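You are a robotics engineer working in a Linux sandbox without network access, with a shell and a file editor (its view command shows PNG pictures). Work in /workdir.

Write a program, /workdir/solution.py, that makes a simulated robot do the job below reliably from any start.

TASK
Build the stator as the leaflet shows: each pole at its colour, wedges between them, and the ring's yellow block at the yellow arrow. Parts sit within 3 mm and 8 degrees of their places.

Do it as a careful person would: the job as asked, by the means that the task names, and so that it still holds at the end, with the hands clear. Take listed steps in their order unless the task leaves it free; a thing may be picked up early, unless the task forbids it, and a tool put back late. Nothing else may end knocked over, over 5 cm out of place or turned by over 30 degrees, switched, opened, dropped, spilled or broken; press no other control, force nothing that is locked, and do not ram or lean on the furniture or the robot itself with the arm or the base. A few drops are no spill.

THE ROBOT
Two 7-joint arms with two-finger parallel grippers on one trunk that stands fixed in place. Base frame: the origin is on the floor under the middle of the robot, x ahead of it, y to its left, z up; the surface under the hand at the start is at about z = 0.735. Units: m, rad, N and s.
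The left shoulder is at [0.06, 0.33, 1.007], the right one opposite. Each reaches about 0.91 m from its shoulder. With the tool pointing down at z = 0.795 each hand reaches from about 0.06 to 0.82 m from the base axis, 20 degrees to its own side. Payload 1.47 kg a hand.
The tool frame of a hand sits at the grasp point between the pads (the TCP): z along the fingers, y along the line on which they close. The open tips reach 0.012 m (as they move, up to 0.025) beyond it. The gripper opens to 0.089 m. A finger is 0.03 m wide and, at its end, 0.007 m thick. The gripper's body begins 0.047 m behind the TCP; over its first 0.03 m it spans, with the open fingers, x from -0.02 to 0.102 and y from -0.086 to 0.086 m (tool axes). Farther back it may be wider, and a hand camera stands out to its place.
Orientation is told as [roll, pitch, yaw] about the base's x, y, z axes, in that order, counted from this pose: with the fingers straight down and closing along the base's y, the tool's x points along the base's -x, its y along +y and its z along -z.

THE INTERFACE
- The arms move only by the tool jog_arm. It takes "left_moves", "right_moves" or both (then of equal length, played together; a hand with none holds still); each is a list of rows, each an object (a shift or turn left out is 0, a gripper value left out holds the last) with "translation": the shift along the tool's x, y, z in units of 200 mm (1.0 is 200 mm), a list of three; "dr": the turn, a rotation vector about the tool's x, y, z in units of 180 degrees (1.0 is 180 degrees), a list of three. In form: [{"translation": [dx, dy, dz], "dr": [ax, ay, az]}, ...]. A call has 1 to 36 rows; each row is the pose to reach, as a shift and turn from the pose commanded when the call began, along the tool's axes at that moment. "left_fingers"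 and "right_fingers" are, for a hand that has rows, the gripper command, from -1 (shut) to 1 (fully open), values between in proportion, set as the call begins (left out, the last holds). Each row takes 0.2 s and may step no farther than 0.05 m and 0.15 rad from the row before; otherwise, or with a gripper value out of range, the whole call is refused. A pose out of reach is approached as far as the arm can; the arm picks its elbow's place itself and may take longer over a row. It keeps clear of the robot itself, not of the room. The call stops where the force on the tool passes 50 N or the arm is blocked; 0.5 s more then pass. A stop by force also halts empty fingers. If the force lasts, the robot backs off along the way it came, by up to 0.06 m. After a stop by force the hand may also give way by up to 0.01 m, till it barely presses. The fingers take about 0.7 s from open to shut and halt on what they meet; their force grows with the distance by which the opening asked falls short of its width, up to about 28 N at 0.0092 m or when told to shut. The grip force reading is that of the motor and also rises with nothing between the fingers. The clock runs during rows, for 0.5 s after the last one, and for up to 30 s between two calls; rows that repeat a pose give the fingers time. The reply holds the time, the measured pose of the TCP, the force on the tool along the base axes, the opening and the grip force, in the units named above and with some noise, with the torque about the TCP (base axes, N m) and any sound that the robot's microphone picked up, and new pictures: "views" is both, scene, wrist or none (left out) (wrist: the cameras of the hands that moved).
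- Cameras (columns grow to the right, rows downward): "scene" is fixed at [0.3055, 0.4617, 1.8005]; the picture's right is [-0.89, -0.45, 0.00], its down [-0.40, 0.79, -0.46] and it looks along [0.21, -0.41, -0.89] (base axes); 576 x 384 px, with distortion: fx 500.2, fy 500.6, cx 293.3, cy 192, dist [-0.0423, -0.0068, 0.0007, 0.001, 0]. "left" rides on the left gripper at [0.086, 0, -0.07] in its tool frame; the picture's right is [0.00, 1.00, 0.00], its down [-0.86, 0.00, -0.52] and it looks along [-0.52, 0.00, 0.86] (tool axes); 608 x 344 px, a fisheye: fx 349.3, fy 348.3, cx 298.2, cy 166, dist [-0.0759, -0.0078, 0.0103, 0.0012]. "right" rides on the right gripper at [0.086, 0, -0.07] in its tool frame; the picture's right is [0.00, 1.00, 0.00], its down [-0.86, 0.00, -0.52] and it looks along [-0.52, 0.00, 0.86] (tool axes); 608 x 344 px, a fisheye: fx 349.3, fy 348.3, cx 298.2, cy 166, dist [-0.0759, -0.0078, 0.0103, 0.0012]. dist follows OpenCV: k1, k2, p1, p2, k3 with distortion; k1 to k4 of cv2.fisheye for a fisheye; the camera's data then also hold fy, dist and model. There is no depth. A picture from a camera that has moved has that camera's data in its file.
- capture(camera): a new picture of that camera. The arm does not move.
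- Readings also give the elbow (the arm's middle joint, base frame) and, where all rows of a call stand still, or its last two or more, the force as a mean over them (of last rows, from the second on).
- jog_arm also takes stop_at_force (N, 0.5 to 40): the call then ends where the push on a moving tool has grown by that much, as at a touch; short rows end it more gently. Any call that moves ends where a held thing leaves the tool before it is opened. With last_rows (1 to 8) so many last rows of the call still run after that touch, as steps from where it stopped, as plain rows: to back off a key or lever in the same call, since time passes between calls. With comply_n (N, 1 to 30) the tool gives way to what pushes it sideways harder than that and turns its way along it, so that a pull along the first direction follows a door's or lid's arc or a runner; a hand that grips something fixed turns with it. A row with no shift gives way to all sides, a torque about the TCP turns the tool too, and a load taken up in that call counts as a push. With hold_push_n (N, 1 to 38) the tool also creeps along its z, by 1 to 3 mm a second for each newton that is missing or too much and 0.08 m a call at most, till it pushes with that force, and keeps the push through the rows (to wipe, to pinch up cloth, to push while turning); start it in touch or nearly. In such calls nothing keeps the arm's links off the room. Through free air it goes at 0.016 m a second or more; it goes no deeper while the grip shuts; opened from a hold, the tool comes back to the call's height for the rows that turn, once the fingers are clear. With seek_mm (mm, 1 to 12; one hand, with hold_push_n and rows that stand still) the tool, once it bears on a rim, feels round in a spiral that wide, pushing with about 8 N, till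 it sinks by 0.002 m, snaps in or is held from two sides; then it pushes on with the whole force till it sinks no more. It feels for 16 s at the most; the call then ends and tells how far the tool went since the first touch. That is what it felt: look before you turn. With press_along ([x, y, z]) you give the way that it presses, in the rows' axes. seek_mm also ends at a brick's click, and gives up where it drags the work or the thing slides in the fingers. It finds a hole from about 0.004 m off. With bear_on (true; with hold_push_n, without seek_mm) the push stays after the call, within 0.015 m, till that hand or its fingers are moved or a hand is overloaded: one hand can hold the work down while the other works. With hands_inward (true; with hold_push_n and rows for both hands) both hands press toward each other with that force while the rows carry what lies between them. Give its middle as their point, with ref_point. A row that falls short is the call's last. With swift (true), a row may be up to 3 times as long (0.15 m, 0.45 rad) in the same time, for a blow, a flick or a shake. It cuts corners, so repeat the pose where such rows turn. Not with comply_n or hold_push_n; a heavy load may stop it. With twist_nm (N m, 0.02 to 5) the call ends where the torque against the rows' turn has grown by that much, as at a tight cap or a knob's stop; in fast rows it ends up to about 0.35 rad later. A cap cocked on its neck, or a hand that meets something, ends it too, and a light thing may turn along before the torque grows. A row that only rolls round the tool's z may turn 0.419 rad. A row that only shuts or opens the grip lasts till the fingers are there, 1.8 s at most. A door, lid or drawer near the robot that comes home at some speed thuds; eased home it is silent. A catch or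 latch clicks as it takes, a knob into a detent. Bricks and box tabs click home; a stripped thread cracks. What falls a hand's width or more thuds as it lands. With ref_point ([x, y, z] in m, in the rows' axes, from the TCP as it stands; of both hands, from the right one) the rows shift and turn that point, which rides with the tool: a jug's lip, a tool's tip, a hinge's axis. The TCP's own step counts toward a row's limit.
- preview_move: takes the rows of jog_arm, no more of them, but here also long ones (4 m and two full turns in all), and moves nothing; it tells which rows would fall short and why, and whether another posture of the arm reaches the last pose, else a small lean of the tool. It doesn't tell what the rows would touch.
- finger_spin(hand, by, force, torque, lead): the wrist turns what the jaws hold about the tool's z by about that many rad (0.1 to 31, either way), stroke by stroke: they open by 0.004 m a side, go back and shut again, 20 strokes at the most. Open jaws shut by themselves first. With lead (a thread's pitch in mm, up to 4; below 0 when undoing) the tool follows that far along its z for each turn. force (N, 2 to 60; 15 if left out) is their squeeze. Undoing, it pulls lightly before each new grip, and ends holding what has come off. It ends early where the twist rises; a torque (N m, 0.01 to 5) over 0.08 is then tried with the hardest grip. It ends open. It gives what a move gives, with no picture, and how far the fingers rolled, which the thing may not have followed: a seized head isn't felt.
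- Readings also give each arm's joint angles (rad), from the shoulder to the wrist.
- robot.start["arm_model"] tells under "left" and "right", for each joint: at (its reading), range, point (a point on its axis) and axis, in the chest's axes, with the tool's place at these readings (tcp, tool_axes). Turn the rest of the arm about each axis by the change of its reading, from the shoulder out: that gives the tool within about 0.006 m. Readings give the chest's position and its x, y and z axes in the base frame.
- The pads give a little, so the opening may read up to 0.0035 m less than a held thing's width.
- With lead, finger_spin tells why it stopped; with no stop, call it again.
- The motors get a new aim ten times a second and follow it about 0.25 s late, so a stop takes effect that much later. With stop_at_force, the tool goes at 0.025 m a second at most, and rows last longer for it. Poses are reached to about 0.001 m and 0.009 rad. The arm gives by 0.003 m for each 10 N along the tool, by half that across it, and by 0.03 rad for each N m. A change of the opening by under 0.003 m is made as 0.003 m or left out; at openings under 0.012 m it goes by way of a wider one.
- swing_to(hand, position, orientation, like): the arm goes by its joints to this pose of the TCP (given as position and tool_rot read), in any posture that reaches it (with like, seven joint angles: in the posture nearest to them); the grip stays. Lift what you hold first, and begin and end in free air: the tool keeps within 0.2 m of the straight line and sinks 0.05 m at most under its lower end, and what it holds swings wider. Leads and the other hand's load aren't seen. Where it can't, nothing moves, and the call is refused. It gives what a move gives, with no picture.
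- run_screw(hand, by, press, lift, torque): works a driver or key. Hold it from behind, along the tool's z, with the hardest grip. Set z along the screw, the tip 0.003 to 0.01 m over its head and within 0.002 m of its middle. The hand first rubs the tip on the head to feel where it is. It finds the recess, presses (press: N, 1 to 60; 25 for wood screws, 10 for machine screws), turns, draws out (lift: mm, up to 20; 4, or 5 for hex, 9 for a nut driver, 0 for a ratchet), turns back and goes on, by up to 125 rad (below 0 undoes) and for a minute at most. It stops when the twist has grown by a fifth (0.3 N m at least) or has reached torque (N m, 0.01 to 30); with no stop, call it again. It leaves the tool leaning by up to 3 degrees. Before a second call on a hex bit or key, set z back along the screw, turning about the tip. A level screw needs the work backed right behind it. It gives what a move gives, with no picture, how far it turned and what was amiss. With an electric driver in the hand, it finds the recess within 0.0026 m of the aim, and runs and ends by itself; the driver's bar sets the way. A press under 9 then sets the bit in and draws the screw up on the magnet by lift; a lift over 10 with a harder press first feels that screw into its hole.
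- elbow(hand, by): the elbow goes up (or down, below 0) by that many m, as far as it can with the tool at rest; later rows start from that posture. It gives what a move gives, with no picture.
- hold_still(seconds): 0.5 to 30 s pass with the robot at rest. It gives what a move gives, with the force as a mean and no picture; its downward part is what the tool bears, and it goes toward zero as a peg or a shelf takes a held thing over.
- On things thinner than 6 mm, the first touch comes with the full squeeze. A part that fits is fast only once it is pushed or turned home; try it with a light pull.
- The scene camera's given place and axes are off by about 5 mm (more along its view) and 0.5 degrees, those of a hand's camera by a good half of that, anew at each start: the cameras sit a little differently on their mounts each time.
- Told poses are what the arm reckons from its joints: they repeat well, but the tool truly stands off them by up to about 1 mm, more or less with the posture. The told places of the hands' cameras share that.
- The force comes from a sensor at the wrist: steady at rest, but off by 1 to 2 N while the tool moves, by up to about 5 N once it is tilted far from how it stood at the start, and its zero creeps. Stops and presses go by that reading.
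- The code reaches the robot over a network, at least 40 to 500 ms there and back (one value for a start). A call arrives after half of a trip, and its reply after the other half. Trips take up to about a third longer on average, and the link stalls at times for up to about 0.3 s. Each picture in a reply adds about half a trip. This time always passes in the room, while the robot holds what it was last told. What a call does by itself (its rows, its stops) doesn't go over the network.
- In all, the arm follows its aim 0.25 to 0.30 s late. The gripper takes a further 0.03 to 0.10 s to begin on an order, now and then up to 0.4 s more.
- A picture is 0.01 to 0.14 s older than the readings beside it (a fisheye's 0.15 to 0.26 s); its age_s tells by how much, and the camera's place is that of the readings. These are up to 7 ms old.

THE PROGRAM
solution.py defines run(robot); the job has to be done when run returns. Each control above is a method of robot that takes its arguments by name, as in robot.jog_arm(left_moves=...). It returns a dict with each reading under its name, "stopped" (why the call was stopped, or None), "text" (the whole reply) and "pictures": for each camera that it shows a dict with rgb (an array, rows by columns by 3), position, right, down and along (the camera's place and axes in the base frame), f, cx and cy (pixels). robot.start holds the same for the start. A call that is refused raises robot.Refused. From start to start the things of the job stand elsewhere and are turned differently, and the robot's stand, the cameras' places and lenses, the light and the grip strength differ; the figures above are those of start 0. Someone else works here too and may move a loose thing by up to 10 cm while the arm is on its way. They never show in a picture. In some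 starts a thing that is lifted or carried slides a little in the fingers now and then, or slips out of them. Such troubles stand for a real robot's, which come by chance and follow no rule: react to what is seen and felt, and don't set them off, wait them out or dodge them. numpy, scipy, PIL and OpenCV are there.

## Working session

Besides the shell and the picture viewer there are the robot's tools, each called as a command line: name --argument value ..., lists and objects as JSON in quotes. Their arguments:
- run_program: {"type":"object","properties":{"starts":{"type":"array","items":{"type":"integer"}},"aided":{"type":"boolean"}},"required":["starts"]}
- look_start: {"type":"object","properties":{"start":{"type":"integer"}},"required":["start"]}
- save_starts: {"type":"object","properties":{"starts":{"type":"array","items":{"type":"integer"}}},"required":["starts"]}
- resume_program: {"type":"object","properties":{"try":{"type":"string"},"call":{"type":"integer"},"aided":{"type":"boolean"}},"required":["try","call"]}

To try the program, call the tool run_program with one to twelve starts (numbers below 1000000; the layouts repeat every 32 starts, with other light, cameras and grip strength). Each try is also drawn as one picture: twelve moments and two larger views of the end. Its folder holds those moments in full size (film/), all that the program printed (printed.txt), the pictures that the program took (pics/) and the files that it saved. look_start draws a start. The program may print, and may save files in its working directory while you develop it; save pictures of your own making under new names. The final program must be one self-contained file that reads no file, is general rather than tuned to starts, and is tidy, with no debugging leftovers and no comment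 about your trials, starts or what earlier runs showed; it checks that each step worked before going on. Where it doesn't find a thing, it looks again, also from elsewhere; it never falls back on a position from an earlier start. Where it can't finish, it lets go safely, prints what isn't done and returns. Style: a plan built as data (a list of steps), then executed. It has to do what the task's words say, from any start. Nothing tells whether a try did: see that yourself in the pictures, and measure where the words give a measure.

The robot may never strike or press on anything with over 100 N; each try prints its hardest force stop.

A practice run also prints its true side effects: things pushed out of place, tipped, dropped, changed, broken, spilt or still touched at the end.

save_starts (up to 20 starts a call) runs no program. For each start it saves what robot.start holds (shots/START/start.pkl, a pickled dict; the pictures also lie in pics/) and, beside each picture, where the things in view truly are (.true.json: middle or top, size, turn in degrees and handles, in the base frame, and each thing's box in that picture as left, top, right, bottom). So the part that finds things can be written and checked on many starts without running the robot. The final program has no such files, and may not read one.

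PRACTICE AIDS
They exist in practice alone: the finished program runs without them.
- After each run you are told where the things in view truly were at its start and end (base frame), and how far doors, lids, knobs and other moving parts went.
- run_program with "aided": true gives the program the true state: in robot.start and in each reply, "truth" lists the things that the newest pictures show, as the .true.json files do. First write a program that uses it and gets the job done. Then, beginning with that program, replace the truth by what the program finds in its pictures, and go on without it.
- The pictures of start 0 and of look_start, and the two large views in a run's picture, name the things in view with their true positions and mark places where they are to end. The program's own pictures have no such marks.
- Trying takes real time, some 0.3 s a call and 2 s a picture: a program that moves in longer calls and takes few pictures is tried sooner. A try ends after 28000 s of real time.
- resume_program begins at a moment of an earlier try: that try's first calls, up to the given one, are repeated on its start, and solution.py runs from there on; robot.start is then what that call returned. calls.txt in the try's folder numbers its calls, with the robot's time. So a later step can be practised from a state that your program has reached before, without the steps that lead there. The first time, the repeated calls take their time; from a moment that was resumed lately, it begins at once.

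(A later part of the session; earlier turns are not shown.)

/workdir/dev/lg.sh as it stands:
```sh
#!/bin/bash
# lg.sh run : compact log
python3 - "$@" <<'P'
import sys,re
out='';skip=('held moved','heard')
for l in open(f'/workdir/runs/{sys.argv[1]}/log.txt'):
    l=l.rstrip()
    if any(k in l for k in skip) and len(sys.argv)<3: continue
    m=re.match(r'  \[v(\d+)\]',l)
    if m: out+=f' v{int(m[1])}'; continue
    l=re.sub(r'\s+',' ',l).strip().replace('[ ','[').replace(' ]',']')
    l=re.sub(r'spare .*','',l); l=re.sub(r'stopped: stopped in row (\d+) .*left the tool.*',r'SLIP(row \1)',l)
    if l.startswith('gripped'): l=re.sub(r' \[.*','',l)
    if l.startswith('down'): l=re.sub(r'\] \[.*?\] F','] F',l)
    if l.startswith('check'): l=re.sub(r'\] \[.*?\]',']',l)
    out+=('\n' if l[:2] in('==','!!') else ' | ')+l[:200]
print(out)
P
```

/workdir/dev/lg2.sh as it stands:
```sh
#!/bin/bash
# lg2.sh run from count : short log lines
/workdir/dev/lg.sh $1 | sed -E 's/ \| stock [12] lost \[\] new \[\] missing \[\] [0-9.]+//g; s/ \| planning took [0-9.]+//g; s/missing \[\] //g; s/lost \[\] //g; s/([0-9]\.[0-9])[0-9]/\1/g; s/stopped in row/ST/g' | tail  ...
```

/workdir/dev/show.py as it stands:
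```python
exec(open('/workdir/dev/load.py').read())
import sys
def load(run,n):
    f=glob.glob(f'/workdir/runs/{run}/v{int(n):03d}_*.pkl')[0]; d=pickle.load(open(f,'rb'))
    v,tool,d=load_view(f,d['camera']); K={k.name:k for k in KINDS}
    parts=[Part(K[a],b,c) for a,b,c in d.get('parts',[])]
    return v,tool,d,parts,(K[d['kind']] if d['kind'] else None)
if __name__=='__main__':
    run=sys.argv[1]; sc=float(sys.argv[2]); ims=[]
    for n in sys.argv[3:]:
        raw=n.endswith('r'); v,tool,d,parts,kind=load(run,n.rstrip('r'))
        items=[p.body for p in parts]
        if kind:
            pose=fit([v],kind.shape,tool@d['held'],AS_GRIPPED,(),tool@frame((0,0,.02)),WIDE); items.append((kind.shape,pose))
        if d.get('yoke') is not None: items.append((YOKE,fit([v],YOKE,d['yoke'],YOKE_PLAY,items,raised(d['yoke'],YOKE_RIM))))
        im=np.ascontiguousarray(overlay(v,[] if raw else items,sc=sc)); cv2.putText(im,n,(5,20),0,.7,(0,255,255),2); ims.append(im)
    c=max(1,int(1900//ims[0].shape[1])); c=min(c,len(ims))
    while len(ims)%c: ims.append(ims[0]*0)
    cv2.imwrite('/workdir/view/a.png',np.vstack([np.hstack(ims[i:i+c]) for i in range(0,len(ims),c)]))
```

```bash
cd /workdir; cat src/70_work.py; cat dev/debug.py dev/stress.py
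```

```text
# ---------------------------------------------------------------- working

AS_GRIPPED = np.array([0.4 * MM, 0.4 * MM, 0.2 * MM, 0.004, 0.004, 0.008])  # how freely a part may move in a fit
SLID = np.array([3 * MM, 0.6 * MM, 3 * MM, 0.012, 0.06, 0.012])
IN_SEAT = np.array([1 * MM, 1 * MM, 3 * MM, 0.02, 0.02, 0.03])
MOVES = 8  # picks in a row for one step
SIGHTS = 6  # close looks in a row for one pick
FAINT = 0.3  # the merit that will do for a part that is known to be there
NUDGES = [(0.0, 0.0), (0.0, 0.0), (0.0, 0.7), (0.0, -0.7), (0.8, 0.0), (-0.8, 0.0)]  # mm, for each try at a seat
LOOKOUTS = [(0.62, 0.05), (0.5, 0.3), (0.5, -0.15), (0.75, 0.25), (0.35, 0.1)]  # for the left hand; mirrored for the right
OVERVIEWS = [(-0.03, 0.19, 0.0), (-0.03, -0.19, 0.0)]  # in the yoke's frame
STATIONS = [(0.0, 0.0, 0.0), *((x, y, 0.0) for y in (-0.14, -0.36, 0.14, 0.36) for x in (-0.15, 0.08))]


class Builder:
    """The robot's two hands and what it knows of the kit."""

    def __init__(self, robot):
        self.yoke = None
        self.parts = []  # all known parts that are not in the fingers
        self.hands = [Hand(robot, side, self.parts) for side in ("left", "right")]  # the one at work comes first

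    @property
    def hand(self):
        return self.hands[0]

    def others(self, part):
        return [other for other in self.parts if other is not part]

    def blockers(self, part):
        return [(YOKE, self.yoke), *(other.body for other in self.others(part))]

    def loose(self):
        return [part for part in self.parts if part.seat is None]

    def switch_to(self, hand):
        """Give the room over the board to this hand."""
        if hand is not self.hand:
            self.hand.park()
            self.hands.reverse()
        if not hand.calibrated:
            self.calibrate()

    # ---- keeping track

    def search_yoke(self):
        self.hands[1].park()
        for _ in range(2):
            for x, y in LOOKOUTS:
                yoke = find_yoke(self.hand.look_at(np.array([x, y * self.hand.outward, BOARD_Z]), 0.4))
                if yoke is not None:
                    self.yoke = yoke
                    return self.calibrate()
            self.hand.park()
            self.hands.reverse()
        raise Setback("the yoke isn't to be seen")

    def calibrate(self):
        """Measure the working hand's camera, and with it the yoke."""
        hand, views, yokes = self.hand, [], []
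        for turn in (-1.0, 0.0, 1.0, 0.5, -0.5):
            view = hand.look_at(self.yoke[:3, 3] + 0.03 * UP, 0.22, turn)
            yoke = find_yoke(view, [part.body for part in self.parts])
            if yoke is not None:
                views.append(view)
                yokes.append(yoke)
            if len(views) == 3:
                hand.camera, self.yoke = calibrate(views, yokes, hand.camera)
                hand.calibrated = True
                return
        raise Setback(f"the {hand.side} camera doesn't get a good view of the yoke")

    def yoke_in(self, view, load=()):
        """The yoke's pose as this view shows it."""
        blockers = [*load, *(part.body for part in self.parts)]
        return fit([view], YOKE, self.yoke, YOKE_PLAY, blockers, raised(self.yoke, YOKE_RIM))

    def take_stock(self, views, aimed_at=None):
        """Update the loose parts from a view or a pair: refine those shown, forget those gone, add missing ones."""
        for part in self.loose():
            if part is aimed_at or (len(views) > 1 or part.upright) and well_seen(views, part, self.blockers(part)):
                before = part.corners
                merit, part.pose = refine(views, part.kind, [part.pose], self.blockers(part))
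                if part is aimed_at or merit < SURE: LOG("  sight" if part is aimed_at else "  weak", merit)
                if merit < (LIKELY if len(views) > 1 or abs(part.corners - before).max() < 3 * MM else SURE):
                    self.parts.remove(part)
        Search(views, self.yoke, self.parts).run()

    def missing(self):
        return [kind for kind in KINDS if count(self.parts, kind) < len(kind.seats)]

    def hand_for(self, spot):
        """The working hand, after a change of hands if the spot is too far for it."""
        if norm((spot - self.hand.shoulder)[:2]) > max(0.72, norm((spot - self.hands[1].shoulder)[:2])):
            self.switch_to(self.hands[1])
        return self.hand

    def inspect(self, spot, aimed_at=None):
        self.take_stock(self.hand.look_twice(np.array([*spot[:2], BOARD_Z])), aimed_at)

    def survey(self):
        """Look over the board, then closely at what may be a missing part, then everywhere, till all are found."""
        views = []
        for spot in place(self.yoke, OVERVIEWS):
            if self.missing():
                views.append(self.hand_for(spot).look_at(spot, 0.33))
                self.take_stock(views[-1:])
        leads = [spot for view in views for spot in Search([view], self.yoke, self.parts).leads()]
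        for spot in [*leads, *place(self.yoke, STATIONS)]:
            if self.missing():
                self.hand_for(spot)
                self.inspect(spot)

    # ---- picking up and setting down

    def sight(self, move):
        """Bring the hand over the part and see where it is now."""
        hand, part, tool = move.hand, move.part, move.part.pose @ move.grip.tool
        self.switch_to(hand)
        standing = part.upright and move.grip.seating
        if standing:
            hand.swing(tool)
            self.take_stock([hand.look(move.opening)], part)
        if not standing or part not in self.parts:
            self.inspect(part.middle, part)
        if part not in self.parts:
            self.survey()

    def choose(self, kind):
        """The next move for a kind of part, planned after a close look from the hand that is to make it."""
        if not count(self.loose(), kind):
            self.survey()
        sighted = None
        for _ in range(SIGHTS):
            move = next_move(self.hands, self.yoke, self.parts, kind, sighted)
            if move is None:
                self.parts[:] = [part for part in self.parts if part.kind is not kind or part.seat is not None]
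                break
            if move.part is sighted and move.hand is self.hand:
                return move
            self.sight(move)
            sighted = move.part
        raise Setback(f"no {kind.name} is to be seen and reached")

    def approach(self, move):
        """Bring the fingers down to the part by feel."""
        hand, tool, opening = move.hand, move.part.pose @ move.grip.tool, move.opening
        hand.visited.append(tool)
        if abs(hand.opening - opening) > 1.5 * MM:
            hand.set_fingers(opening)
        if norm(turn_of(inv(hand.aim) @ tool)) > 0.3:
            hand.swing(tool)
        hand.carry(backed_off(tool, 0.04))
        hand.feel([tool] if move.grip.seating else [backed_off(tool, 0.04), tool], 4.0)
        if not hand.is_at(tool, 3 * MM, 0.05):
            raise Setback(f"the fingers met something on their way to the {move.part.kind.name}")

    def pick(self, move):
        hand, part, grip = move.hand, move.part, move.grip
        self.approach(move)
        hand.set_fingers(0.0)
        LOG("  gripped", hand.opening * 1000, grip.width * 1000, hand.force)
        if not (0.85 if grip.seating else 0.5) * grip.width < hand.opening < grip.width + 3.5 * MM:
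            raise Setback(f"the fingers missed the {part.kind.name}")
        self.parts.remove(part)
        held = inv(hand.pose) @ part.pose
        askew = held @ grip.tool
        hand.load, hand.held = part, frame((0.0, -askew[1, 3], 0.0), turn_of(askew) * (-1, 0, -1)) @ held

    def measure(self, view, rolls=()):
        """Take from a view how the part sits in the fingers. False if it doesn't show that."""
        hand, shape = self.hand, self.hand.load.kind.shape
        pose = hand.pose @ hand.held
        pads = hand.pose @ frame((0.0, 0.0, tip_reach(hand.opening) - 5 * MM))
        fits = [(0.0, fit([view], shape, pose, AS_GRIPPED, (), pads))]
        for slide, swing in product((0.0, 4 * MM, 8 * MM), (0.0, -0.15, 0.15)):
            guess = raised(pads @ frame(turn=(0.0, swing, 0.0)) @ inv(pads) @ pose, -slide)
            fits.append((0.08 + 0.5 * abs(swing), fit([view], shape, guess, SLID, (), pads, WIDE[1:])))
        fits += [(0.08, fit([view], shape, pose @ yawed(roll), FREE, (), pads, WIDE)) for roll in rolls]
        handicaps, poses = zip(*fits)
        merit, pose = best_fit([view], hand.load.kind, poses, (), handicaps)
        LOG("  in hand", merit)
        if merit > FAINT:
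            hand.held = inv(hand.pose) @ pose
        return merit > FAINT

    def let_go(self):
        """Open a little and rise; the part is taken to stay as it was held."""
        hand = self.hand
        part, hand.load = hand.load, None
        part.pose = hand.pose @ hand.held
        self.parts.append(part)
        hand.set_fingers(hand.opening + 2 * RELEASE_GAP)
        hand.move(backed_off(hand.aim, 0.02), 0.01)
        hand.rise()
        return part

    def set_down(self, target):
        """Set the held part down on the board with the target's tilt, whichever way it has rolled in the fingers."""
        hand = self.hand
        hand.carry(target @ inv(hand.held))
        seen = self.measure(hand.look(), rolls=np.radians(range(-45, 46, 15)))
        tool = hand.aim
        if tilt_of(target) < 0.1:
            upright = Rotation.align_vectors([UP], [(tool @ hand.held)[:3, 2]])[0].as_rotvec()
            tool = frame(tool[:3, 3], upright) @ frame(-tool[:3, 3]) @ tool
        tool = raised(tool, self.yoke[2, 3] - hand.lowest(tool))
        hand.feel([raised(tool, 10 * MM)], 4.0)
        hand.feel([raised(tool, -3 * MM if seen else -15 * MM)], 1.5)
        LOG("  set down", (hand.pose - tool)[:3, 3] / MM, hand.force)
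        part = self.let_go()
        if not part.upright:  # it may have rolled over
            self.parts.remove(part)
            self.inspect(part.middle)

    # ---- seating

    def insert(self, seat):
        """Lower the held part into its seat by feel; where it lands on an edge, look and try again."""
        hand, kind = self.hand, self.hand.load.kind
        hand.carry(self.yoke @ kind.seats[seat] @ inv(hand.held))
        for nudge in NUDGES:
            view = hand.look()
            if not self.measure(view):
                raise Setback(f"the {kind.name} doesn't sit in the fingers as it should")
            goal = self.yoke_in(view, [(kind.shape, hand.pose @ hand.held)]) @ kind.seats[seat]
            way = [goal @ frame(np.array([outward + nudge[0], nudge[1], up]) * MM) @ inv(hand.held)
                   for outward, up in kind.way_in]
            hand.feel([raised(way[0], max(0.0, hand.aim[2, 3] - way[0][2, 3])), *way], 5.0)
            rel = inv(goal) @ hand.pose @ hand.held
            LOG("  down", rel[:3, 3] / MM, turn_of(rel) * 1000, "F", goal[:3, :3].T @ hand.force, bool(hand.reply["stopped"]), "spare", hand.reach(hand.pose)[0] * 1000, hand.joints)
            height = (inv(goal) @ hand.pose @ hand.held)[2, 3]
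            if height < kind.release + 2.5 * MM:
                return self.let_go()
            hand.move(raised(hand.aim, max(height, kind.way_in[0][1] * MM) - height + 4 * MM), 0.01)
        raise Setback(f"the {kind.name} doesn't go in")

    def is_home(self, part, seat, down=False):
        """Look whether the part sits in its seat; down tells that it has been felt to be at the seat's height."""
        view, kind, blockers = self.hand.look(), part.kind, self.blockers(part)
        goal = self.yoke_in(view) @ kind.seats[seat]
        heights = ticks(0.0, 0.0 if down else max(16 * MM, part.pose[2, 3] - goal[2, 3] + 8 * MM), 4 * MM)
        play = IN_SEAT * (1, 1, 0.1 if down else 1, 1, 1, 1)
        fits = [fit([view], kind.shape, raised(goal, height), play, blockers) for height in heights]
        merit, pose = best_fit([view], kind, fits, blockers, 0.08 * (heights > 0.0))
        LOG("  check", (inv(goal) @ pose)[:3, 3] / MM, turn_of(inv(goal) @ pose) * 1000, merit)
        if merit < FAINT:
            self.parts.remove(part)
            raise Setback(f"the {kind.name} isn't in its seat")
        offset = inv(goal) @ pose
        part.pose = self.yoke @ kind.seats[seat] @ offset
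        miss = (place(offset, kind.shape.middle) - kind.shape.middle) * (1, 1, 1.0 if kind is WEDGE else 0.6)
        return norm(miss) < 2.3 * MM and norm(turn_of(offset)) < 0.1

    def press(self, part):
        """Push a wedge down with the shut fingers. True if they get to where its top is when it is home."""
        hand, hover, opening = self.hand, self.hand.aim, self.hand.opening
        hand.set_fingers(0.0)
        top, home = place(part.pose, (1 * MM, 0.0, BLOCK_TOP)), self.yoke[2, 3] + YOKE_FLOOR + BLOCK_TOP
        tips = place(hand.aim, finger_points(0.0))
        tool = shifted(hand.aim, top - tips[tips[:, 2] < tips[:, 2].min() + 0.3 * MM].mean(0))
        hand.carry(tool)
        hand.feel([raised(tool, home - top[2] - 4 * MM)], 20.0)
        down = hand.lowest(hand.pose) < home + 1.8 * MM
        LOG("  pressed", (hand.lowest(hand.pose) - home) / MM, hand.force)
        hand.carry(hover)
        hand.set_fingers(opening)
        return down

    def confirm(self, part, seat):
        """See that the part has gone home; a wedge that stands high is pushed."""
        if not (self.is_home(part, seat) or part.kind is WEDGE and self.is_home(part, seat, self.press(part))):
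            raise Setback(f"the {part.kind.name} hasn't gone home")
        part.seat = seat

    def settle(self, part):
        """Take a closer look at a loose part that seems to have fallen into a seat of its own."""
        kind, grips = part.kind, [grip for grip in part.kind.grips if grip.seating]
        for seat, twin in product(free_seats(self.parts, kind), kind.twins):
            goal = self.yoke @ kind.seats[seat]
            offset = inv(goal) @ part.pose @ twin
            if norm(offset[:2, 3]) < 8 * MM and offset[2, 3] < 0.045 and norm(turn_of(offset)) < 0.25:
                costs = strain(self.hands, kind.shape, grips, goal[None])[0]
                hand, grip = np.unravel_index(costs.argmin(), costs.shape)
                part.pose = goal @ offset
                self.switch_to(self.hands[hand])
                self.hand.swing(goal @ grips[grip].tool)
                self.hand.carry(self.hand.above(goal @ grips[grip].tool))
                self.hand.set_fingers(grips[grip].width + 2 * RELEASE_GAP)
                with suppress(Setback):
                    self.confirm(part, seat)
                return

    def fill(self, kind, number):
        """See to it that so many parts of a kind are seated."""
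        for _ in range(MOVES):
            if len(kind.seats) - len(free_seats(self.parts, kind)) >= number:
                return
            move = self.choose(kind)
            LOG("==", move.part.kind.name, move.hand.side, move.seat, round(move.cost, 1), "lean", np.degrees(np.pi - tilt_of(move.part.pose @ move.grip.tool)), move.part.middle * 1000, "tilt", np.degrees(tilt_of(move.part.pose)), "gripcost", move.grip.cost, "gap", (move.opening - move.grip.width) * 500, "->", move.target[:3, 3] * 1000, round(np.degrees(tilt_of(move.target))))
            self.pick(move)
            if move.seat is None:
                self.set_down(move.target)
            else:
                self.confirm(self.insert(move.seat), move.seat)
        raise Setback(f"the {kind.name} keeps being set down elsewhere")

    # ---- after a setback, and at the end

    def empty_hand(self):
        """Take a part that is still held back to where it came from, and get the hand clear."""
        hand = self.hand
        with suppress(Setback):
            if hand.load:
                hand.carry(hand.visited[-1])
        with suppress(Setback):
            if hand.load:
                hand.feel([raised(hand.aim, hand.visited[-1][2, 3] - hand.aim[2, 3] - 2 * MM)], 2.0)
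                self.let_go()
        if hand.opening < 5 * MM or hand.reply[f"{hand.side}_gripper_force"] > 10.0:
            hand.set_fingers(hand.opening + 2 * RELEASE_GAP)
        hand.rise()

    def recover(self):
        """Look at what has happened where the hand was, and find all parts again."""
        spot = self.hand.pose[:3, 3]
        self.empty_hand()
        if self.yoke is not None and self.hand.calibrated:
            self.hand_for(spot)
            self.inspect(spot)
            self.survey()
            for part in self.loose():
                self.settle(part)

    def withdraw(self):
        self.empty_hand()
        self.hand.set_fingers(FULL_OPENING)
        self.hand.park()


# ---------------------------------------------------------------- the plan

TRIES = 10
PLAN = [
    ("find the yoke", Builder.search_yoke),
    ("find the parts", Builder.survey),
    *((f"seat {kind.name} {number}", partial(Builder.fill, kind=kind, number=number))
      for kind in KINDS for number in range(1, len(kind.seats) + 1)),
]


def carry_out(builder, words, action):
    """Do one step, looking again after each setback. True if it worked."""
    for attempt in range(TRIES):
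        try:
            if attempt:
                builder.recover()
            action(builder)
            return True
        except (Setback, builder.hand.robot.Refused) as setback:
            print(f"{words}: {setback}")
            LOG("!!", f"{words}: {setback}", builder.hand.pose[:3, 3] * 1000, builder.hand.reply["clock"])
    return False


def run(robot):
    builder = Builder(robot)
    left = list(PLAN)
    while left and carry_out(builder, *left[0]):
        left.pop(0)
    builder.withdraw()
    print("Not done: " + ", ".join(words for words, _ in left) if left else "The stator is built.")
import pickle, time as _time
np.set_printoptions(precision=1, suppress=True, linewidth=200)
_log = open("log.txt", "w")
def LOG(*a):
    print(*[round(float(x), 2) if isinstance(x, (float, np.floating)) else x for x in a], file=_log, flush=True)
_look = Hand.look
_n = [0]
def look(self, *a):
    view = _look(self, *a)
    _n[0] += 1
    d = {k: v for k, v in self.reply.items() if k != "text"}
    d.update(camera=self.camera, held=self.held if self.load else None, kind=self.load.kind.name if self.load else None)
    if _b: d.update(yoke=_b[0].yoke, parts=[(p.kind.name, p.pose, p.seat) for p in _b[0].parts])
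    pickle.dump(d, open(f"v{_n[0]:03d}_{self.side}.pkl", "wb"))
    LOG(f"  [v{_n[0]:03d}] t={self.reply['clock']}")
    return view
Hand.look = look
_b = []
_init = Builder.__init__
def init(self, robot):
    _init(self, robot); _b.append(self)
Builder.__init__ = init
_read = Hand.read
def read(self, reply):
    _read(self, reply)
    if reply.get("stopped") and "changed by as much" not in str(reply["stopped"]): LOG("  stopped:", reply["stopped"], reply["clock"])
    for k in reply:
        if "sound" in k or "heard" in k: LOG("  ", k, reply[k], reply["clock"])
Hand.read = read
_measure = Builder.measure
def measure(self, view, **k):
    h = self.hand; before = h.held
    ok = _measure(self, view, **k)
    pad = frame((0, 0, 0.02)); ch = inv(pad) @ h.held @ inv(before) @ pad
    LOG("  held moved", ch[:3, 3] / MM, turn_of(ch) * 1000, "w", h.opening * 1000)
    return ok
Builder.measure = measure

_stock = Builder.take_stock
def stock(self, views, *a):
    t = _time.time(); before = list(self.parts); _stock(self, views, *a)
    if a and self.parts == before and not self.missing(): return
    LOG("  stock", len(views), "lost", [p.kind.name for p in before if p not in self.parts], "new", [(p.kind.name, (p.middle * 1000).round().astype(int).tolist(), round(np.degrees(tilt_of(p.pose)))) for p in self.parts if p not in before] if before else len(self.parts), "missing", [k.name for k in self.missing()], _time.time() - t)
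Builder.take_stock = stock
_next = next_move
def next_move(*a):
    t = _time.time(); m = _next(*a)
    if _time.time() - t > 8: LOG("  planning took", _time.time() - t)
    return m
_rng = [None]; _dropped = set(); DROP = 0.5
_insert = Builder.insert
def insert(self, seat):
    h = self.hand; kind = h.load.kind
    if _rng[0] is None: _rng[0] = np.random.default_rng(int(np.asarray(h.robot.start["pictures"]["scene"]["rgb"], np.int64).sum()) + SEED)
    rng = _rng[0]; key = (kind.name, len(free_seats(self.parts, kind)))
    if key not in _dropped:
        _dropped.add(key)
        if rng.random() < (0.9 if kind is RING else DROP):
            tool = self.yoke @ kind.seats[seat] @ inv(h.held)
            h.rise()
            way = rows([h.aim, *[h.above(p) for p in h.crossing(h.aim, h.above(tool))]], 0.03)
            way = way + [way[-1]] * 8
            k = int(rng.integers(1, len(way) - 6))
            LOG("  FORCED DROP at row", k, "of", len(way) - 8)
            h.play(way[:k]); load, h.load = h.load, None
            h.play(way[k:k + 4], h.opening + 8 * MM); h.set_fingers(0.0); h.load = load
            h.mind_load()
    return _insert(self, seat)
Builder.insert = insert
SEED = 0
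```

```bash
cd /workdir; cat dev/tp.py; echo ------; cat dev/ts.py; echo -----; cat dev/zz.py; echo ----; cat dev/ed.py; echo; cat /tmp/b.py; for s in 219 220 222 226; do echo "=== $s"; dev/lg.sh 020_start$s | wc -l; done
```

```text
# tp.py run:n kind : plan from the state known at view n
exec(open('/workdir/dev/show.py').read().split("if __name__")[0])
def describe(m):
    tool=m.part.pose@m.grip.tool; t2=m.target@m.grip.tool
    lean=lambda t: round(np.degrees(np.arccos(min(1,-t[2,2])))*np.sign(t[2,0]+1e-9))
    return f"{m.part.kind.name} {m.hand.side} seat {m.seat} cost {m.cost:.1f} grip {m.grip.cost:.1f} w {m.grip.width*1000:.1f} gap {(m.opening-m.grip.width)*500:.1f} at {(m.part.middle*1000).round()} z-row {m.part.pose[2,:3].round(2)} lean {lean(tool)} -> {(m.target[:3,3]*1000).round()} {m.target[2,:3].round(2)} lean {lean(t2)}"
if __name__=='__main__':
  for a in sys.argv[1:]:
    run,n=a.split(':'); s=int(run.split('_')[1]); run=f'{run.split("_")[0]}_start{s}'
    class R: start=pickle.load(open(f'/workdir/shots/{s%32}/start.pkl','rb'))
    v,tool,d,parts,kind=load(run,n.split(',')[0]); yoke=d['yoke']
    if ',' in n: Search([load(run,k)[0] for k in n.split(',')],yoke,parts).run()
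    hands=[Hand(R,x,parts) for x in('left','right')]
    kind=next(k for k in KINDS if free_seats(parts,k)); print('--',a,kind.name,[(p.kind.name,(p.middle*1000).round().tolist(),p.pose[2,:3].round(2).tolist()) for p in parts if tilt_of(p.pose)>.2])
    for k in range(5):
        t=time.time(); m=next_move(hands,yoke,parts,kind,None)
        if m is None: print('NONE'); break
        print(describe(m),round(time.time()-t,1)); hands.sort(key=lambda h:h is not m.hand)
        m.part.seat=m.seat; m.part.pose=m.target if m.seat is None else yoke@kind.seats[m.seat]
        if not free_seats(parts,kind) or not [p for p in parts if tilt_of(p.pose)>.2 and tilt_of(p.pose)<3]: break
------
# ts.py run:n,m ... : stereo search with what was known at view n (parts near the yoke or tilted are dropped)
exec(open('/workdir/dev/show.py').read().split("if __name__")[0])
DEBUG=1; ims=[]
for a in sys.argv[1:]:
    run,ns=a.split(':'); run=f'{run.split("_")[0]}_start{run.split("_")[1]}'; L=[load(run,n) for n in ns.split(',')]
    views=[l[0] for l in L]; yoke=L[0][2]['yoke']
    parts=[p for p in L[0][3] if p.seat is not None or (tilt_of(p.pose)<0.1 and norm((p.middle-yoke[:3,3])[:2])>0.1 and abs(p.pose[2,3]-BOARD_Z)<0.012)]
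    n=len(parts); t=time.time(); print('--',a,'base',(norm(views[0].eye-views[1].eye)*1000).round(),'missing',[k.name for k in KINDS if count(parts,k)<len(k.seats)])
    S=Search(views,yoke,parts); S.run(); print('t',round(time.time()-t,1))
    c=parts[n].middle if len(parts)>n else yoke[:3,3]+(0,0,.05); size=300
    for v in views:
        u=v.project(c); r=0.07*350/norm(c-v.eye); sc=3
        im=np.ascontiguousarray(overlay(v,[p.body for p in parts[n:]],sc=sc)); M=np.array([[size/(2*r*sc),0,0],[0,size/(2*r*sc),0]]); M[:,2]=size/2-M[0,0]*u*sc
        im=cv2.warpAffine(im,M,(size,size),flags=cv2.INTER_AREA); cv2.putText(im,a,(5,20),0,.5,(0,255,255),1); ims.append(im)
c=min(len(ims),6)
while len(ims)%c: ims.append(ims[0]*0)
cv2.imwrite('/workdir/view/a.png',np.vstack([np.hstack(ims[i:i+c]) for i in range(0,len(ims),c)]))
-----
# zz.py size run:n ... : zoom on the yoke (or x,y mm), raw; with 'o' suffix overlay of the next view's stock
exec(open('/workdir/dev/show.py').read().split("if __name__")[0])
size=int(sys.argv[1]); ims=[]
for a in sys.argv[2:]:
    run,n,*xy=a.split(':'); run=glob.glob(f'/workdir/runs/{run.split("_")[0]}_start{run.split("_")[1]}')[0].split('/')[-1]
    v,tool,d,parts,kind=load(run,n.rstrip('o')); items=[]
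    if n.endswith('o'): items=[p.body for p in load(run,int(n[:-1])+1)[3] if p.seat is None]
    c=np.array([*map(float,xy[0].split(',')),790])/1000 if xy else d['yoke'][:3,3]+(0,0,.05)
    u=v.project(c); r=(0.06 if xy else 0.1)*350/norm(c-v.eye); sc=3
    im=np.ascontiguousarray(overlay(v,items,sc=sc)); M=np.array([[size/(2*r*sc),0,0],[0,size/(2*r*sc),0]]); M[:,2]=size/2-M[0,0]*u*sc
    im=cv2.warpAffine(im,M,(size,size),flags=cv2.INTER_AREA); cv2.putText(im,a,(5,20),0,.6,(0,255,255),2); ims.append(im)
c=min(len(ims),1920//size)
while len(ims)%c: ims.append(ims[0]*0)
cv2.imwrite('/workdir/view/a.png',np.vstack([np.hstack(ims[i:i+c]) for i in range(0,len(ims),c)]))
----
def sub(f, old, new):
    f='/workdir/src/'+f; s=open(f).read(); assert s.count(old)==1,(f,old,s.count(old)); open(f,'w').write(s.replace(old,new))
def cut(f, a, b, new=''):
    f='/workdir/src/'+f; s=open(f).read(); i=s.index(a); j=s.index(b,i) if b else len(s); open(f,'w').write(s[:i]+new+s[j:])

exec(open('/workdir/dev/show.py').read().split("if __name__")[0])
for a in sys.argv[1:]:
    run,n=a.split(':'); s=int(run.split('_')[1]); run=f'{run.split("_")[0]}_start{s}'
    class R: start=pickle.load(open(f'/workdir/shots/{s%32}/start.pkl','rb'))
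    v,tool,d,parts,kind=load(run,n); yoke=d['yoke']
    hands=[Hand(R,x,parts) for x in('left','right')]
    p=[p for p in parts if tilt_of(p.pose)>.2][0]; r=Router(hands,yoke,parts,p); room=r.room
    level = r.room.level(p.middle)
    G=rescue_grips(p.kind.shape,p.pose,level); out=[]
    st=strain(hands,p.kind.shape,G,p.pose[None])[0].min(0)
    for g,c in zip(G,st):
        T=p.pose@g.tool; P=place(room.local@T,finger_points(g.width+.004,FINGER_SKIN)); bad=P[:,2]<room.fine[cells(P)]+.0005
        Q=place(room.local@T,GRIPPER_SKIN); badg=(Q[:,2]<room.coarse[cells(Q)]+.005).sum()
        if np.isfinite(c): out.append((bad.sum()+badg,round(g.width*1000),round(g.cost,1),T[:3,2].round(2).tolist(),int(badg),(place(inv(room.local@T),P[bad]).mean(0)*1000).round().tolist() if bad.any() else None))
    for o in sorted(out,key=lambda o:o[0])[:8]: print(a,*o)
=== 219
44
=== 220
20
=== 222
37
=== 226
27
```

```bash
cd /workdir; for s in 220 222; do echo "=== $s"; dev/lg2.sh 020_start$s 1 400 | grep -n "wedge" | cut -c1-420 | head -14; done
```

```text
=== 220
1: v1 v2 v3 v4 v5 | stock 1 new 6 missing ['wedge', 'ring'] 1.4 v6 v7 v8 v9 | stock 1 new [('wedge', [537, -262, 779], 0), ('wedge', [537, -324, 779], 0), ('wedge', [537, -200, 779], 0), ('wedge', [602, -323, 779], 0), ('wedge', [602, -262, 779], 0), ('wedge', [601, -19 v10 | sight 0.7
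10:== wedge left 1 0.5 lean 20.0 [536.2 -200.1 779.5] tilt 0.1 gripcost 0.1 gap 6.0 -> [676.2 -7. 775.] 0 | gripped 15.9 15.6 | FORCED DROP at row 8 of 9
11:!! seat wedge 1: the wedge slipped out of the fingers [676.2 -7.2 922.8] 296.5 v32 v33 | stock 2 new [('wedge', [658, -70, 791], 27)] 11.5
12:!! seat wedge 1: no wedge is to be seen and reached [626.9 -21.6 922.2] 307.5 v34 v35 | stock 2 new [('wedge', [659, -70, 792], 27)] missing ['wedge'] 10.1 v36 | stock 1 new [] missing ['wedge'] 0.0 v37 | stock 1 new [('wedge', [537, -262, 779], 0), ('wedge', [537, -324, 779], 0), ('wedge', [602, -323, 779], 0), ('wedge', [601, -199, 779], 0)] missing ['wedge'] 0.7 v38 v39 | stock 2 new [('wedge', [601, -263, 779]
13:!! seat wedge 1: no wedge is to be seen and reached [609.7 -137. 911.7] 355.9 v40 v41 | stock 2 new [('wedge', [602, -261, 780], 0), ('wedge', [601, -200, 779], 0), ('wedge', [602, -323, 781], 0), ('wedge', [659, -70, 791], 27)] missing ['wedge'] 22.7 v42 | stock 1 new [] missing ['wedge'] 0.0 v43 | stock 1 new [('wedge', [536, -262, 779], 0), ('wedge', [536, -323, 779], 0)] 0.4
14:!! seat wedge 1: no wedge is to be seen and reached [584.2 -245.8 975.6] 392.7 v44 v45 | stock 2 new [('wedge', [602, -323, 781], 0), ('wedge', [601, -261, 781], 0), ('wedge', [537, -262, 780], 0), ('wedge', [670, -68, 783], 9), ('wedge', [601, -200, 780], 0), ('wedge', [527, -336
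15:!! seat wedge 1: no wedge is to be seen and reached [553.2 -291.2 911.4] 400.6 v46 v47 | stock 2 new [('wedge', [601, -323, 780], 0), ('wedge', [601, -200, 779], 0), ('wedge', [601, -261, 780], 0), ('wedge', [537, -323, 780], 0), ('wedge', [536, -262, 779], 0), ('wedge', [654, -73 v48 v49 | sight 0.0 | stock 2 lost ['wedge'] new [('wedge', [658, -69, 791], 28)] 10.8
16:!! seat wedge 1: no wedge is to be seen and reached [634.6 -125.4 911.6] 429.1 v50 v51 | stock 2 new [('wedge', [673, -71, 779], 1), ('wedge', [602, -261, 780], 0), ('wedge', [602, -199, 780], 0), ('wedge', [602, -325, 779], 0), ('wedge', [652, -63, 775], 16)] missing ['wedge'] 12 v52 | stock 1 new [] missing ['wedge'] 0.1 v53 | stock 1 new [('wedge', [537, -261, 779], 0)] 0.2
17:!! seat wedge 1: no wedge is to be seen and reached [584.4 -245.3 975.4] 472.6 v54 v55 | stock 2 new [('wedge', [602, -323, 780], 0), ('wedge', [601, -262, 780], 0), ('wedge', [537, -262, 779], 0), ('wedge', [602, -200, 779], 0), ('wedge', [658, -69, 791], 27), ('wedge', [528, -33
18:!! seat wedge 1: no wedge is to be seen and reached [553.2 -291.4 911.4] 480.6 v56 v57 | stock 2 new [('wedge', [601, -323, 780], 0), ('wedge', [601, -200, 779], 0), ('wedge', [601, -261, 779], 0), ('wedge', [537, -323, 780], 0), ('wedge', [537, -262, 779], 0), ('wedge', [655, -66
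19:!! seat wedge 1: no wedge is to be seen and reached [518.2 -334.7 911.2] 500.9 v58 v59 | stock 2 new [('wedge', [601, -200, 778], 0), ('wedge', [601, -324, 779], 0), ('wedge', [601, -262, 779], 0), ('wedge', [537, -324, 780], 0), ('wedge', [537, -262, 779], 0)] missing ['wedge'] 2 v60 | stock 1 new [] missing ['wedge'] 0.2 v61 | weak 0.5 | stock 1 new [] missing ['wedge'] 0.3 v62 v63 | stock 2 new [('wedge', [658,
20:!! seat wedge 1: no wedge is to be seen and reached [643.5 -131.5 911.] 543.3
=== 222
1: v1 v2 v3 v4 v5 | stock 1 new 6 missing ['wedge', 'ring'] 1.7 v6 v7 v8 v9 | stock 1 new [('wedge', [587, -262, 780], 0), ('wedge', [587, -324, 780], 0), ('wedge', [588, -200, 780], 0), ('wedge', [652, -323, 780], 0), ('wedge', [652, -262, 780], 0), ('wedge', [652, -19 v10 | sight 0.7
20:== wedge left 1 0.8 lean 30.0 [587. -200.2 779.9] tilt 0.0 gripcost 0.2 gap 6.0 -> [726.7 -6.9 775.5] 0 | gripped 15.9 15.6 | FORCED DROP at row 2 of 9
21:!! seat wedge 1: the wedge slipped out of the fingers [678.5 -69.2 924.3] 655.5 v56 v57 | stock 2 new [] missing ['wedge'] 0.3 v58 | stock 1 new [] missing ['wedge'] 0.1 v59 | stock 1 new [] missing ['wedge'] 0.2 v60 v61 | stock 2 new [('wedge', [615, -196, 756], 89)] 3.9 v62 | sight 0.6
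22:== wedge right 5 0.4 lean 20.1 [587.2 -261.2 780.5] tilt 0.1 gripcost 0.1 gap 6.0 -> [726.7 -92.3 775.5] 0 | gripped 15.9 15.6 v63 | in hand 0.7 | down [-0.2 0.3 15.6] F [0.1 0.3 0.5] False  v64 | check [-0.2 0. 0.6] 0.6 v65 | sight 0.7
23:== wedge right 4 0.5 lean 0.2 [652.1 -261.3 780.6] tilt 0.2 gripcost 0.0 gap 6.0 -> [677.4 -92.3 775.5] 0 | gripped 15.9 15.6 v66 | in hand 0.8 | down [-0.1 0.6 16.] F [-0.1 0.8 -0.1] False  v67 | check [0. 0.2 1.3] 0.7 v68 | sight 0.7
24:== wedge right 2 0.6 lean 29.9 [586.9 -323.9 780.] tilt 0.0 gripcost 0.2 gap 6.0 -> [677.4 -6.9 775.5] 0 | gripped 15.9 15.6 v69 | in hand 0.5 | down [-0.1 -0.3 16.] F [0.2 -0.3 0.6] False  v70 | check [0.2 -0.3 3.1] 0.7 | pressed 1.1 [-1.1 -0.4 6.8] v71 | check [0.2 0.1 0.] 0.6 v72 | sight 0.7
25:== wedge right 3 0.7 lean 30.0 [652. -324. 780.9] tilt 0.1 gripcost 0.2 gap 6.0 -> [652.8 -49.7 775.5] 0 | gripped 15.7 15.6 v73 | in hand 0.7 | down [0.2 -0.4 15.9] F [0.3 -0.8 0.8] False  v74 | check [0.4 -0.3 2.] 0.6 v75 | sight 0.5
26:== wedge right 0 5.2 lean 40.0 [652. -199.5 781.4] tilt 0.0 gripcost 0.4 gap 6.0 -> [751.4 -49.6 775.4] 0 | gripped 15.9 15.6 v76 | in hand 0.7 | down [0.3 0.4 16.1] F [0.2 0.3 0.9] False  v77 | check [0.4 -0.2 0.6] 0.6 v78 v79 | sight 0.8
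27:== wedge right None 9.1 lean 29.4 [615.3 -196.2 756.4] tilt 89.4 gripcost 1.2 gap 6.0 -> [591.8 162.8 747.5] 0 | gripped 18.4 22.9 | stopped: stopped (right hand): the held thing left the tool; the commanded pose is now the measured one 886.1
28:!! seat wedge 6: the wedge slipped out of the fingers [657.4 -8.7 895.] 886.1 v80 v81 | stock 2 new [('wedge', [694, -49, 788], 41)] 8.4
29:!! seat wedge 6: no wedge is to be seen and reached [640.6 -61.9 923.5] 897.1 v82 v83 | stock 2 new [('wedge', [688, -46, 792], 51)] 11.5
30:!! seat wedge 6: no wedge is to be seen and reached [620.6 -113.6 912.8] 912.5 v84 v85 | stock 2 new [('wedge', [690, -46, 790], 50)] 19.9
31:!! seat wedge 6: no wedge is to be seen and reached [597.4 -163.9 912.5] 931.0 v86 v87 | stock 2 new [('wedge', [694, -51, 789], 43)] 10.0
32:!! seat wedge 6: no wedge is to be seen and reached [570.9 -212.7 912.9] 954.7 v88 v89 | stock 2 new [] missing ['wedge'] 0.1 v90 | stock 1 new [] missing ['wedge'] 0.4 v91 | stock 1 new [] missing ['wedge'] 0.9 v92 v93 | stock 2 new [('wedge', [694, -49, 788], 41)] 16.4
```

```bash
cd /workdir; export OMP_NUM_THREADS=1; for s in 219 226; do echo "=== $s"; dev/lg2.sh 020_start$s 1 400 300 | grep -n "wedge" | tail -12 | head -6; done; python3 dev/zz.py 480 020_220:32 020_220:33 020_222:80 020_222:81 ; ls runs/020_start220 | head -20; cat runs/020_start220/printed.txt | tail -5
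```

```text
=== 219
33:== wedge left 0 0.5 lean 20.1 [486.9 -200. 779.8] tilt 0.1 gripcost 0.1 gap 6.0 -> [651.5 -50. 775.4] 0 | gripped 15.6 15.6 v86 | in hand 0.7 | down [-0.2 -0. 15.7] F [-0.2 0.6 -0.3] False  v87 | check [0. 0.1 0.8] 0.7 v88 | sight 0.6
34:== wedge left 2 0.7 lean 30.0 [551.7 -200.2 779.8] tilt 0.1 gripcost 0.2 gap 6.0 -> [577.6 -7.3 775.4] 0 | gripped 15.9 15.6 | FORCED DROP at row 18 of 17
35:!! seat wedge 3: the wedge slipped out of the fingers [575. -8.7 923.] 860.0 v89 v90 | stock 2 new [('wedge', [584, -40, 791], 0)] 0.6
36:!! seat wedge 3: no wedge is to be seen and reached [523.7 -22. 921.8] 869.5 v91 v92 | stock 2 new [('wedge', [584, -41, 792], 0)] missing ['wedge'] 1.4 v93 | stock 1 new [] missing ['wedge'] 0.0 v94 | stock 1 new [('wedge', [487, -324, 780], 0), ('wedge', [552, -324, 780], 0)] missing ['wedge'] 0.3
37:!! seat wedge 3: no wedge is to be seen and reached [520.2 -307.8 911.1] 893.6 v97 v98 | stock 2 new [('wedge', [552, -324, 781], 0), ('wedge', [487, -324, 780], 0), ('wedge', [552, -262, 780], 0)] missing ['wedge'] 1.3 v99 | stock 1 new [] missing ['wedge'] 0.0 v100 | stock 1 new [('wedge', [585, -
38:!! seat wedge 3: no wedge is to be seen and reached [535.8 -245.2 974.7] 907.8 v101 v102 | stock 2 new [('wedge', [552, -323, 780], 0), ('wedge', [585, -38, 789], 2), ('wedge', [552, -262, 781], 0)] missing ['wedge'] 4.6 v103 | stock 1 new [] missing ['wedge'] 0.1 v104 | stock 1 new [('wedge', [487,
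=== 226
16:== wedge left 1 0.5 lean 20.0 [551.9 -200.1 780.5] tilt 0.0 gripcost 0.1 gap 6.0 -> [628. -7.6 776.1] 0 | gripped 16.0 15.6 v51 | in hand 0.7 | down [0.5 -0.2 15.9] F [-0.6 -0.5 0.] False  v52 | check [-0.1 -0.1 0.1] 0.6 v53 | sight 0.7
17:== wedge left 0 0.6 lean 20.0 [486.9 -200.4 780.5] tilt 0.0 gripcost 0.1 gap 6.0 -> [652.6 -50.4 776.1] 0 | gripped 16.0 15.6 | FORCED DROP at row 7 of 8
18:!! seat wedge 2: the wedge slipped out of the fingers [652.6 -50. 922.7] 563.9 v54 v55 | stock 2 new [('wedge', [584, -61, 766], 61)] 18.3
19:!! seat wedge 2: no wedge is to be seen and reached [602.6 -61. 921.6] 575.6 v56 v57 | stock 2 new [('wedge', [589, -61, 769], 54)] missing ['wedge'] 11.6 v58 | stock 1 new [] missing ['wedge'] 0.0 v59 | stock 1 new [('wedge', [488, -261, 780], 0), ('wedge', [488, -323, 780], 0), ('wedge', [552, -32
20:!! seat wedge 2: no wedge is to be seen and reached [532.8 -248.3 980.4] 615.5 v60 v61 | stock 2 new [('wedge', [553, -324, 779], 0), ('wedge', [553, -263, 780], 0), ('wedge', [488, -262, 779], 0), ('wedge', [487, -325, 778], 1), ('wedge', [589, -59, 784], 54)] 11.8
21:!! seat wedge 2: no wedge is to be seen and reached [498.8 -296. 911.] 623.0 v62 v63 | stock 2 new [('wedge', [552, -324, 780], 0), ('wedge', [553, -262, 780], 0), ('wedge', [487, -324, 780], 1), ('wedge', [488, -262, 779], 0), ('wedge', [589, -54, 786], 42)] 6.4
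calls.txt
film
film.png
log.txt
pics
printed.txt
solution.py
v001_left.pkl
v002_left.pkl
v003_left.pkl
v004_left.pkl
v005_left.pkl
v006_right.pkl
v007_right.pkl
v008_right.pkl
v009_right.pkl
v010_right.pkl
v011_right.pkl
v012_right.pkl
v013_left.pkl
seat wedge 1: no wedge is to be seen and reached
seat wedge 1: no wedge is to be seen and reached
seat wedge 1: no wedge is to be seen and reached
seat wedge 1: no wedge is to be seen and reached
Not done: seat wedge 1, seat wedge 2, seat wedge 3, seat wedge 4, seat wedge 5, seat wedge 6, seat ring 1
```

View /workdir/view/a.png

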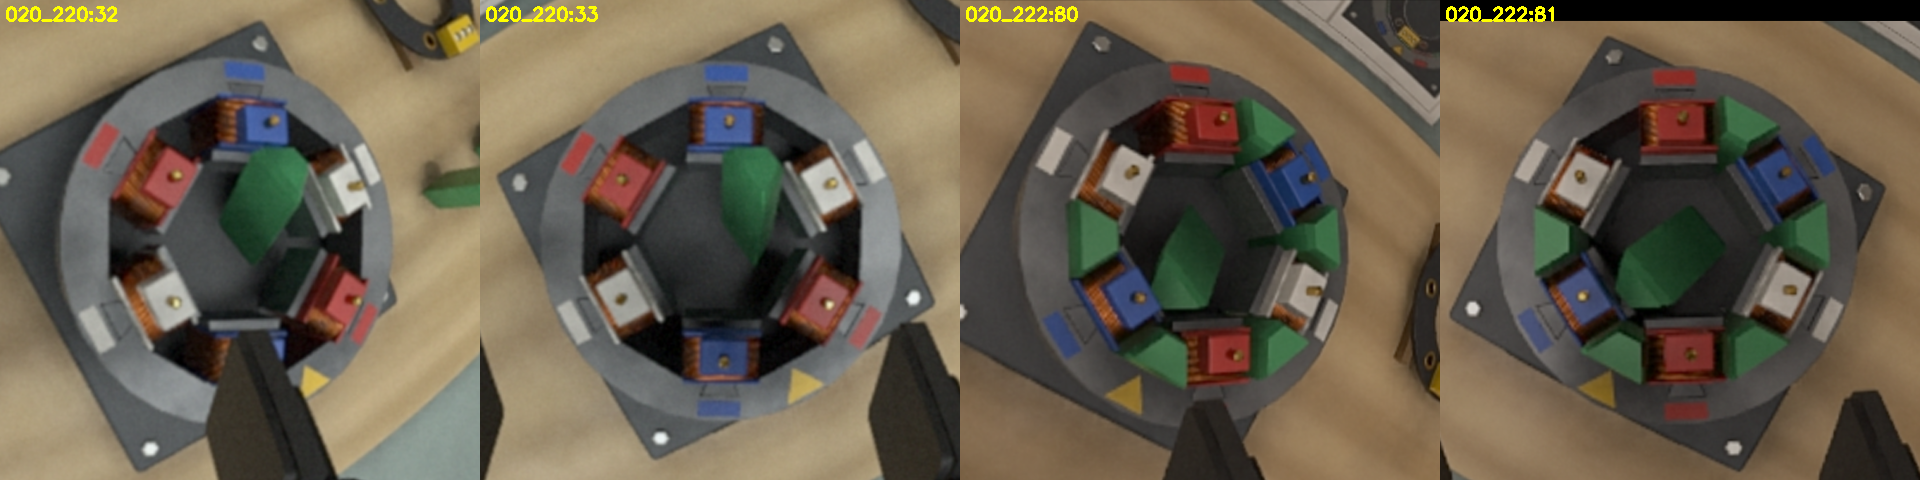

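```bash
cd /workdir; export OMP_NUM_THREADS=1; cat dev/show.py | head -40; python3 dev/ts.py 020_220:32,33 020_222:80,81 020_222:82,83 020_226:54,55 020_226:56,57 020_219:89,90
```

```text
exec(open('/workdir/dev/load.py').read())
import sys
def load(run,n):
    f=glob.glob(f'/workdir/runs/{run}/v{int(n):03d}_*.pkl')[0]; d=pickle.load(open(f,'rb'))
    v,tool,d=load_view(f,d['camera']); K={k.name:k for k in KINDS}
    parts=[Part(K[a],b,c) for a,b,c in d.get('parts',[])]
    return v,tool,d,parts,(K[d['kind']] if d['kind'] else None)
if __name__=='__main__':
    run=sys.argv[1]; sc=float(sys.argv[2]); ims=[]
    for n in sys.argv[3:]:
        raw=n.endswith('r'); v,tool,d,parts,kind=load(run,n.rstrip('r'))
        items=[p.body for p in parts]
        if kind:
            pose=fit([v],kind.shape,tool@d['held'],AS_GRIPPED,(),tool@frame((0,0,.02)),WIDE); items.append((kind.shape,pose))
        if d.get('yoke') is not None: items.append((YOKE,fit([v],YOKE,d['yoke'],YOKE_PLAY,items,raised(d['yoke'],YOKE_RIM))))
        im=np.ascontiguousarray(overlay(v,[] if raw else items,sc=sc)); cv2.putText(im,n,(5,20),0,.7,(0,255,255),2); ims.append(im)
    c=max(1,int(1900//ims[0].shape[1])); c=min(c,len(ims))
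    while len(ims)%c: ims.append(ims[0]*0)
    cv2.imwrite('/workdir/view/a.png',np.vstack([np.hstack(ims[i:i+c]) for i in range(0,len(ims),c)]))
-- 020_220:32,33 base 80.0 missing ['wedge']
wedge 8 0.58 0.31 (array([659., -72., 780.]), 2)
   patch 2238 [661. -71. 791.]
wedge 12 0.58 0.38 (array([665., -80., 777.]), 90)
   patch 2238 [661. -71. 791.]
wedge 12 0.45 0.73 (array([658., -70., 791.]), 27)
t 14.6
-- 020_222:80,81 base 80.0 missing ['wedge']
wedge 8 0.58 0.29 (array([688., -50., 780.]), 0)
   patch 1715 [690. -49. 797.]
wedge 12 0.58 0.34 (array([678., -44., 788.]), 90)
   patch 1715 [690. -49. 797.]
wedge 12 0.45 0.84 (array([694., -49., 788.]), 41)
t 15.0
-- 020_222:82,83 base 80.0 missing ['wedge']
wedge 8 0.58 0.28 (array([695., -49., 783.]), 5)
   patch 1995 [689. -48. 800.]
wedge 12 0.58 0.39 (array([679., -43., 792.]), 104)
   patch 1995 [689. -48. 800.]
wedge 12 0.45 0.53 (array([688., -46., 792.]), 51)
t 18.9
-- 020_226:54,55 base 80.0 missing ['wedge']
wedge 8 0.58 0.35 (array([589., -54., 778.]), 0)
   patch 2705 [585. -57. 772.]
wedge 12 0.58 0.42 (array([590., -54., 787.]), 105)
   patch 2705 [585. -57. 772.]
wedge 12 0.45 0.61 (array([584., -61., 766.]), 61)
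t 14.4
-- 020_226:56,57 base 80.0 missing ['wedge']
wedge 8 0.58 0.36 (array([592., -67., 785.]), 3)
   patch 4094 [587. -59. 785.]
wedge 12 0.58 0.41 (array([584., -58., 778.]), 90)
   patch 4094 [587. -59. 785.]
wedge 12 0.45 0.55 (array([589., -61., 769.]), 54)
t 16.3
-- 020_219:89,90 base 80.0 missing ['wedge']
wedge 8 0.58 0.73 (array([584., -40., 791.]), 0)
t 1.4
```

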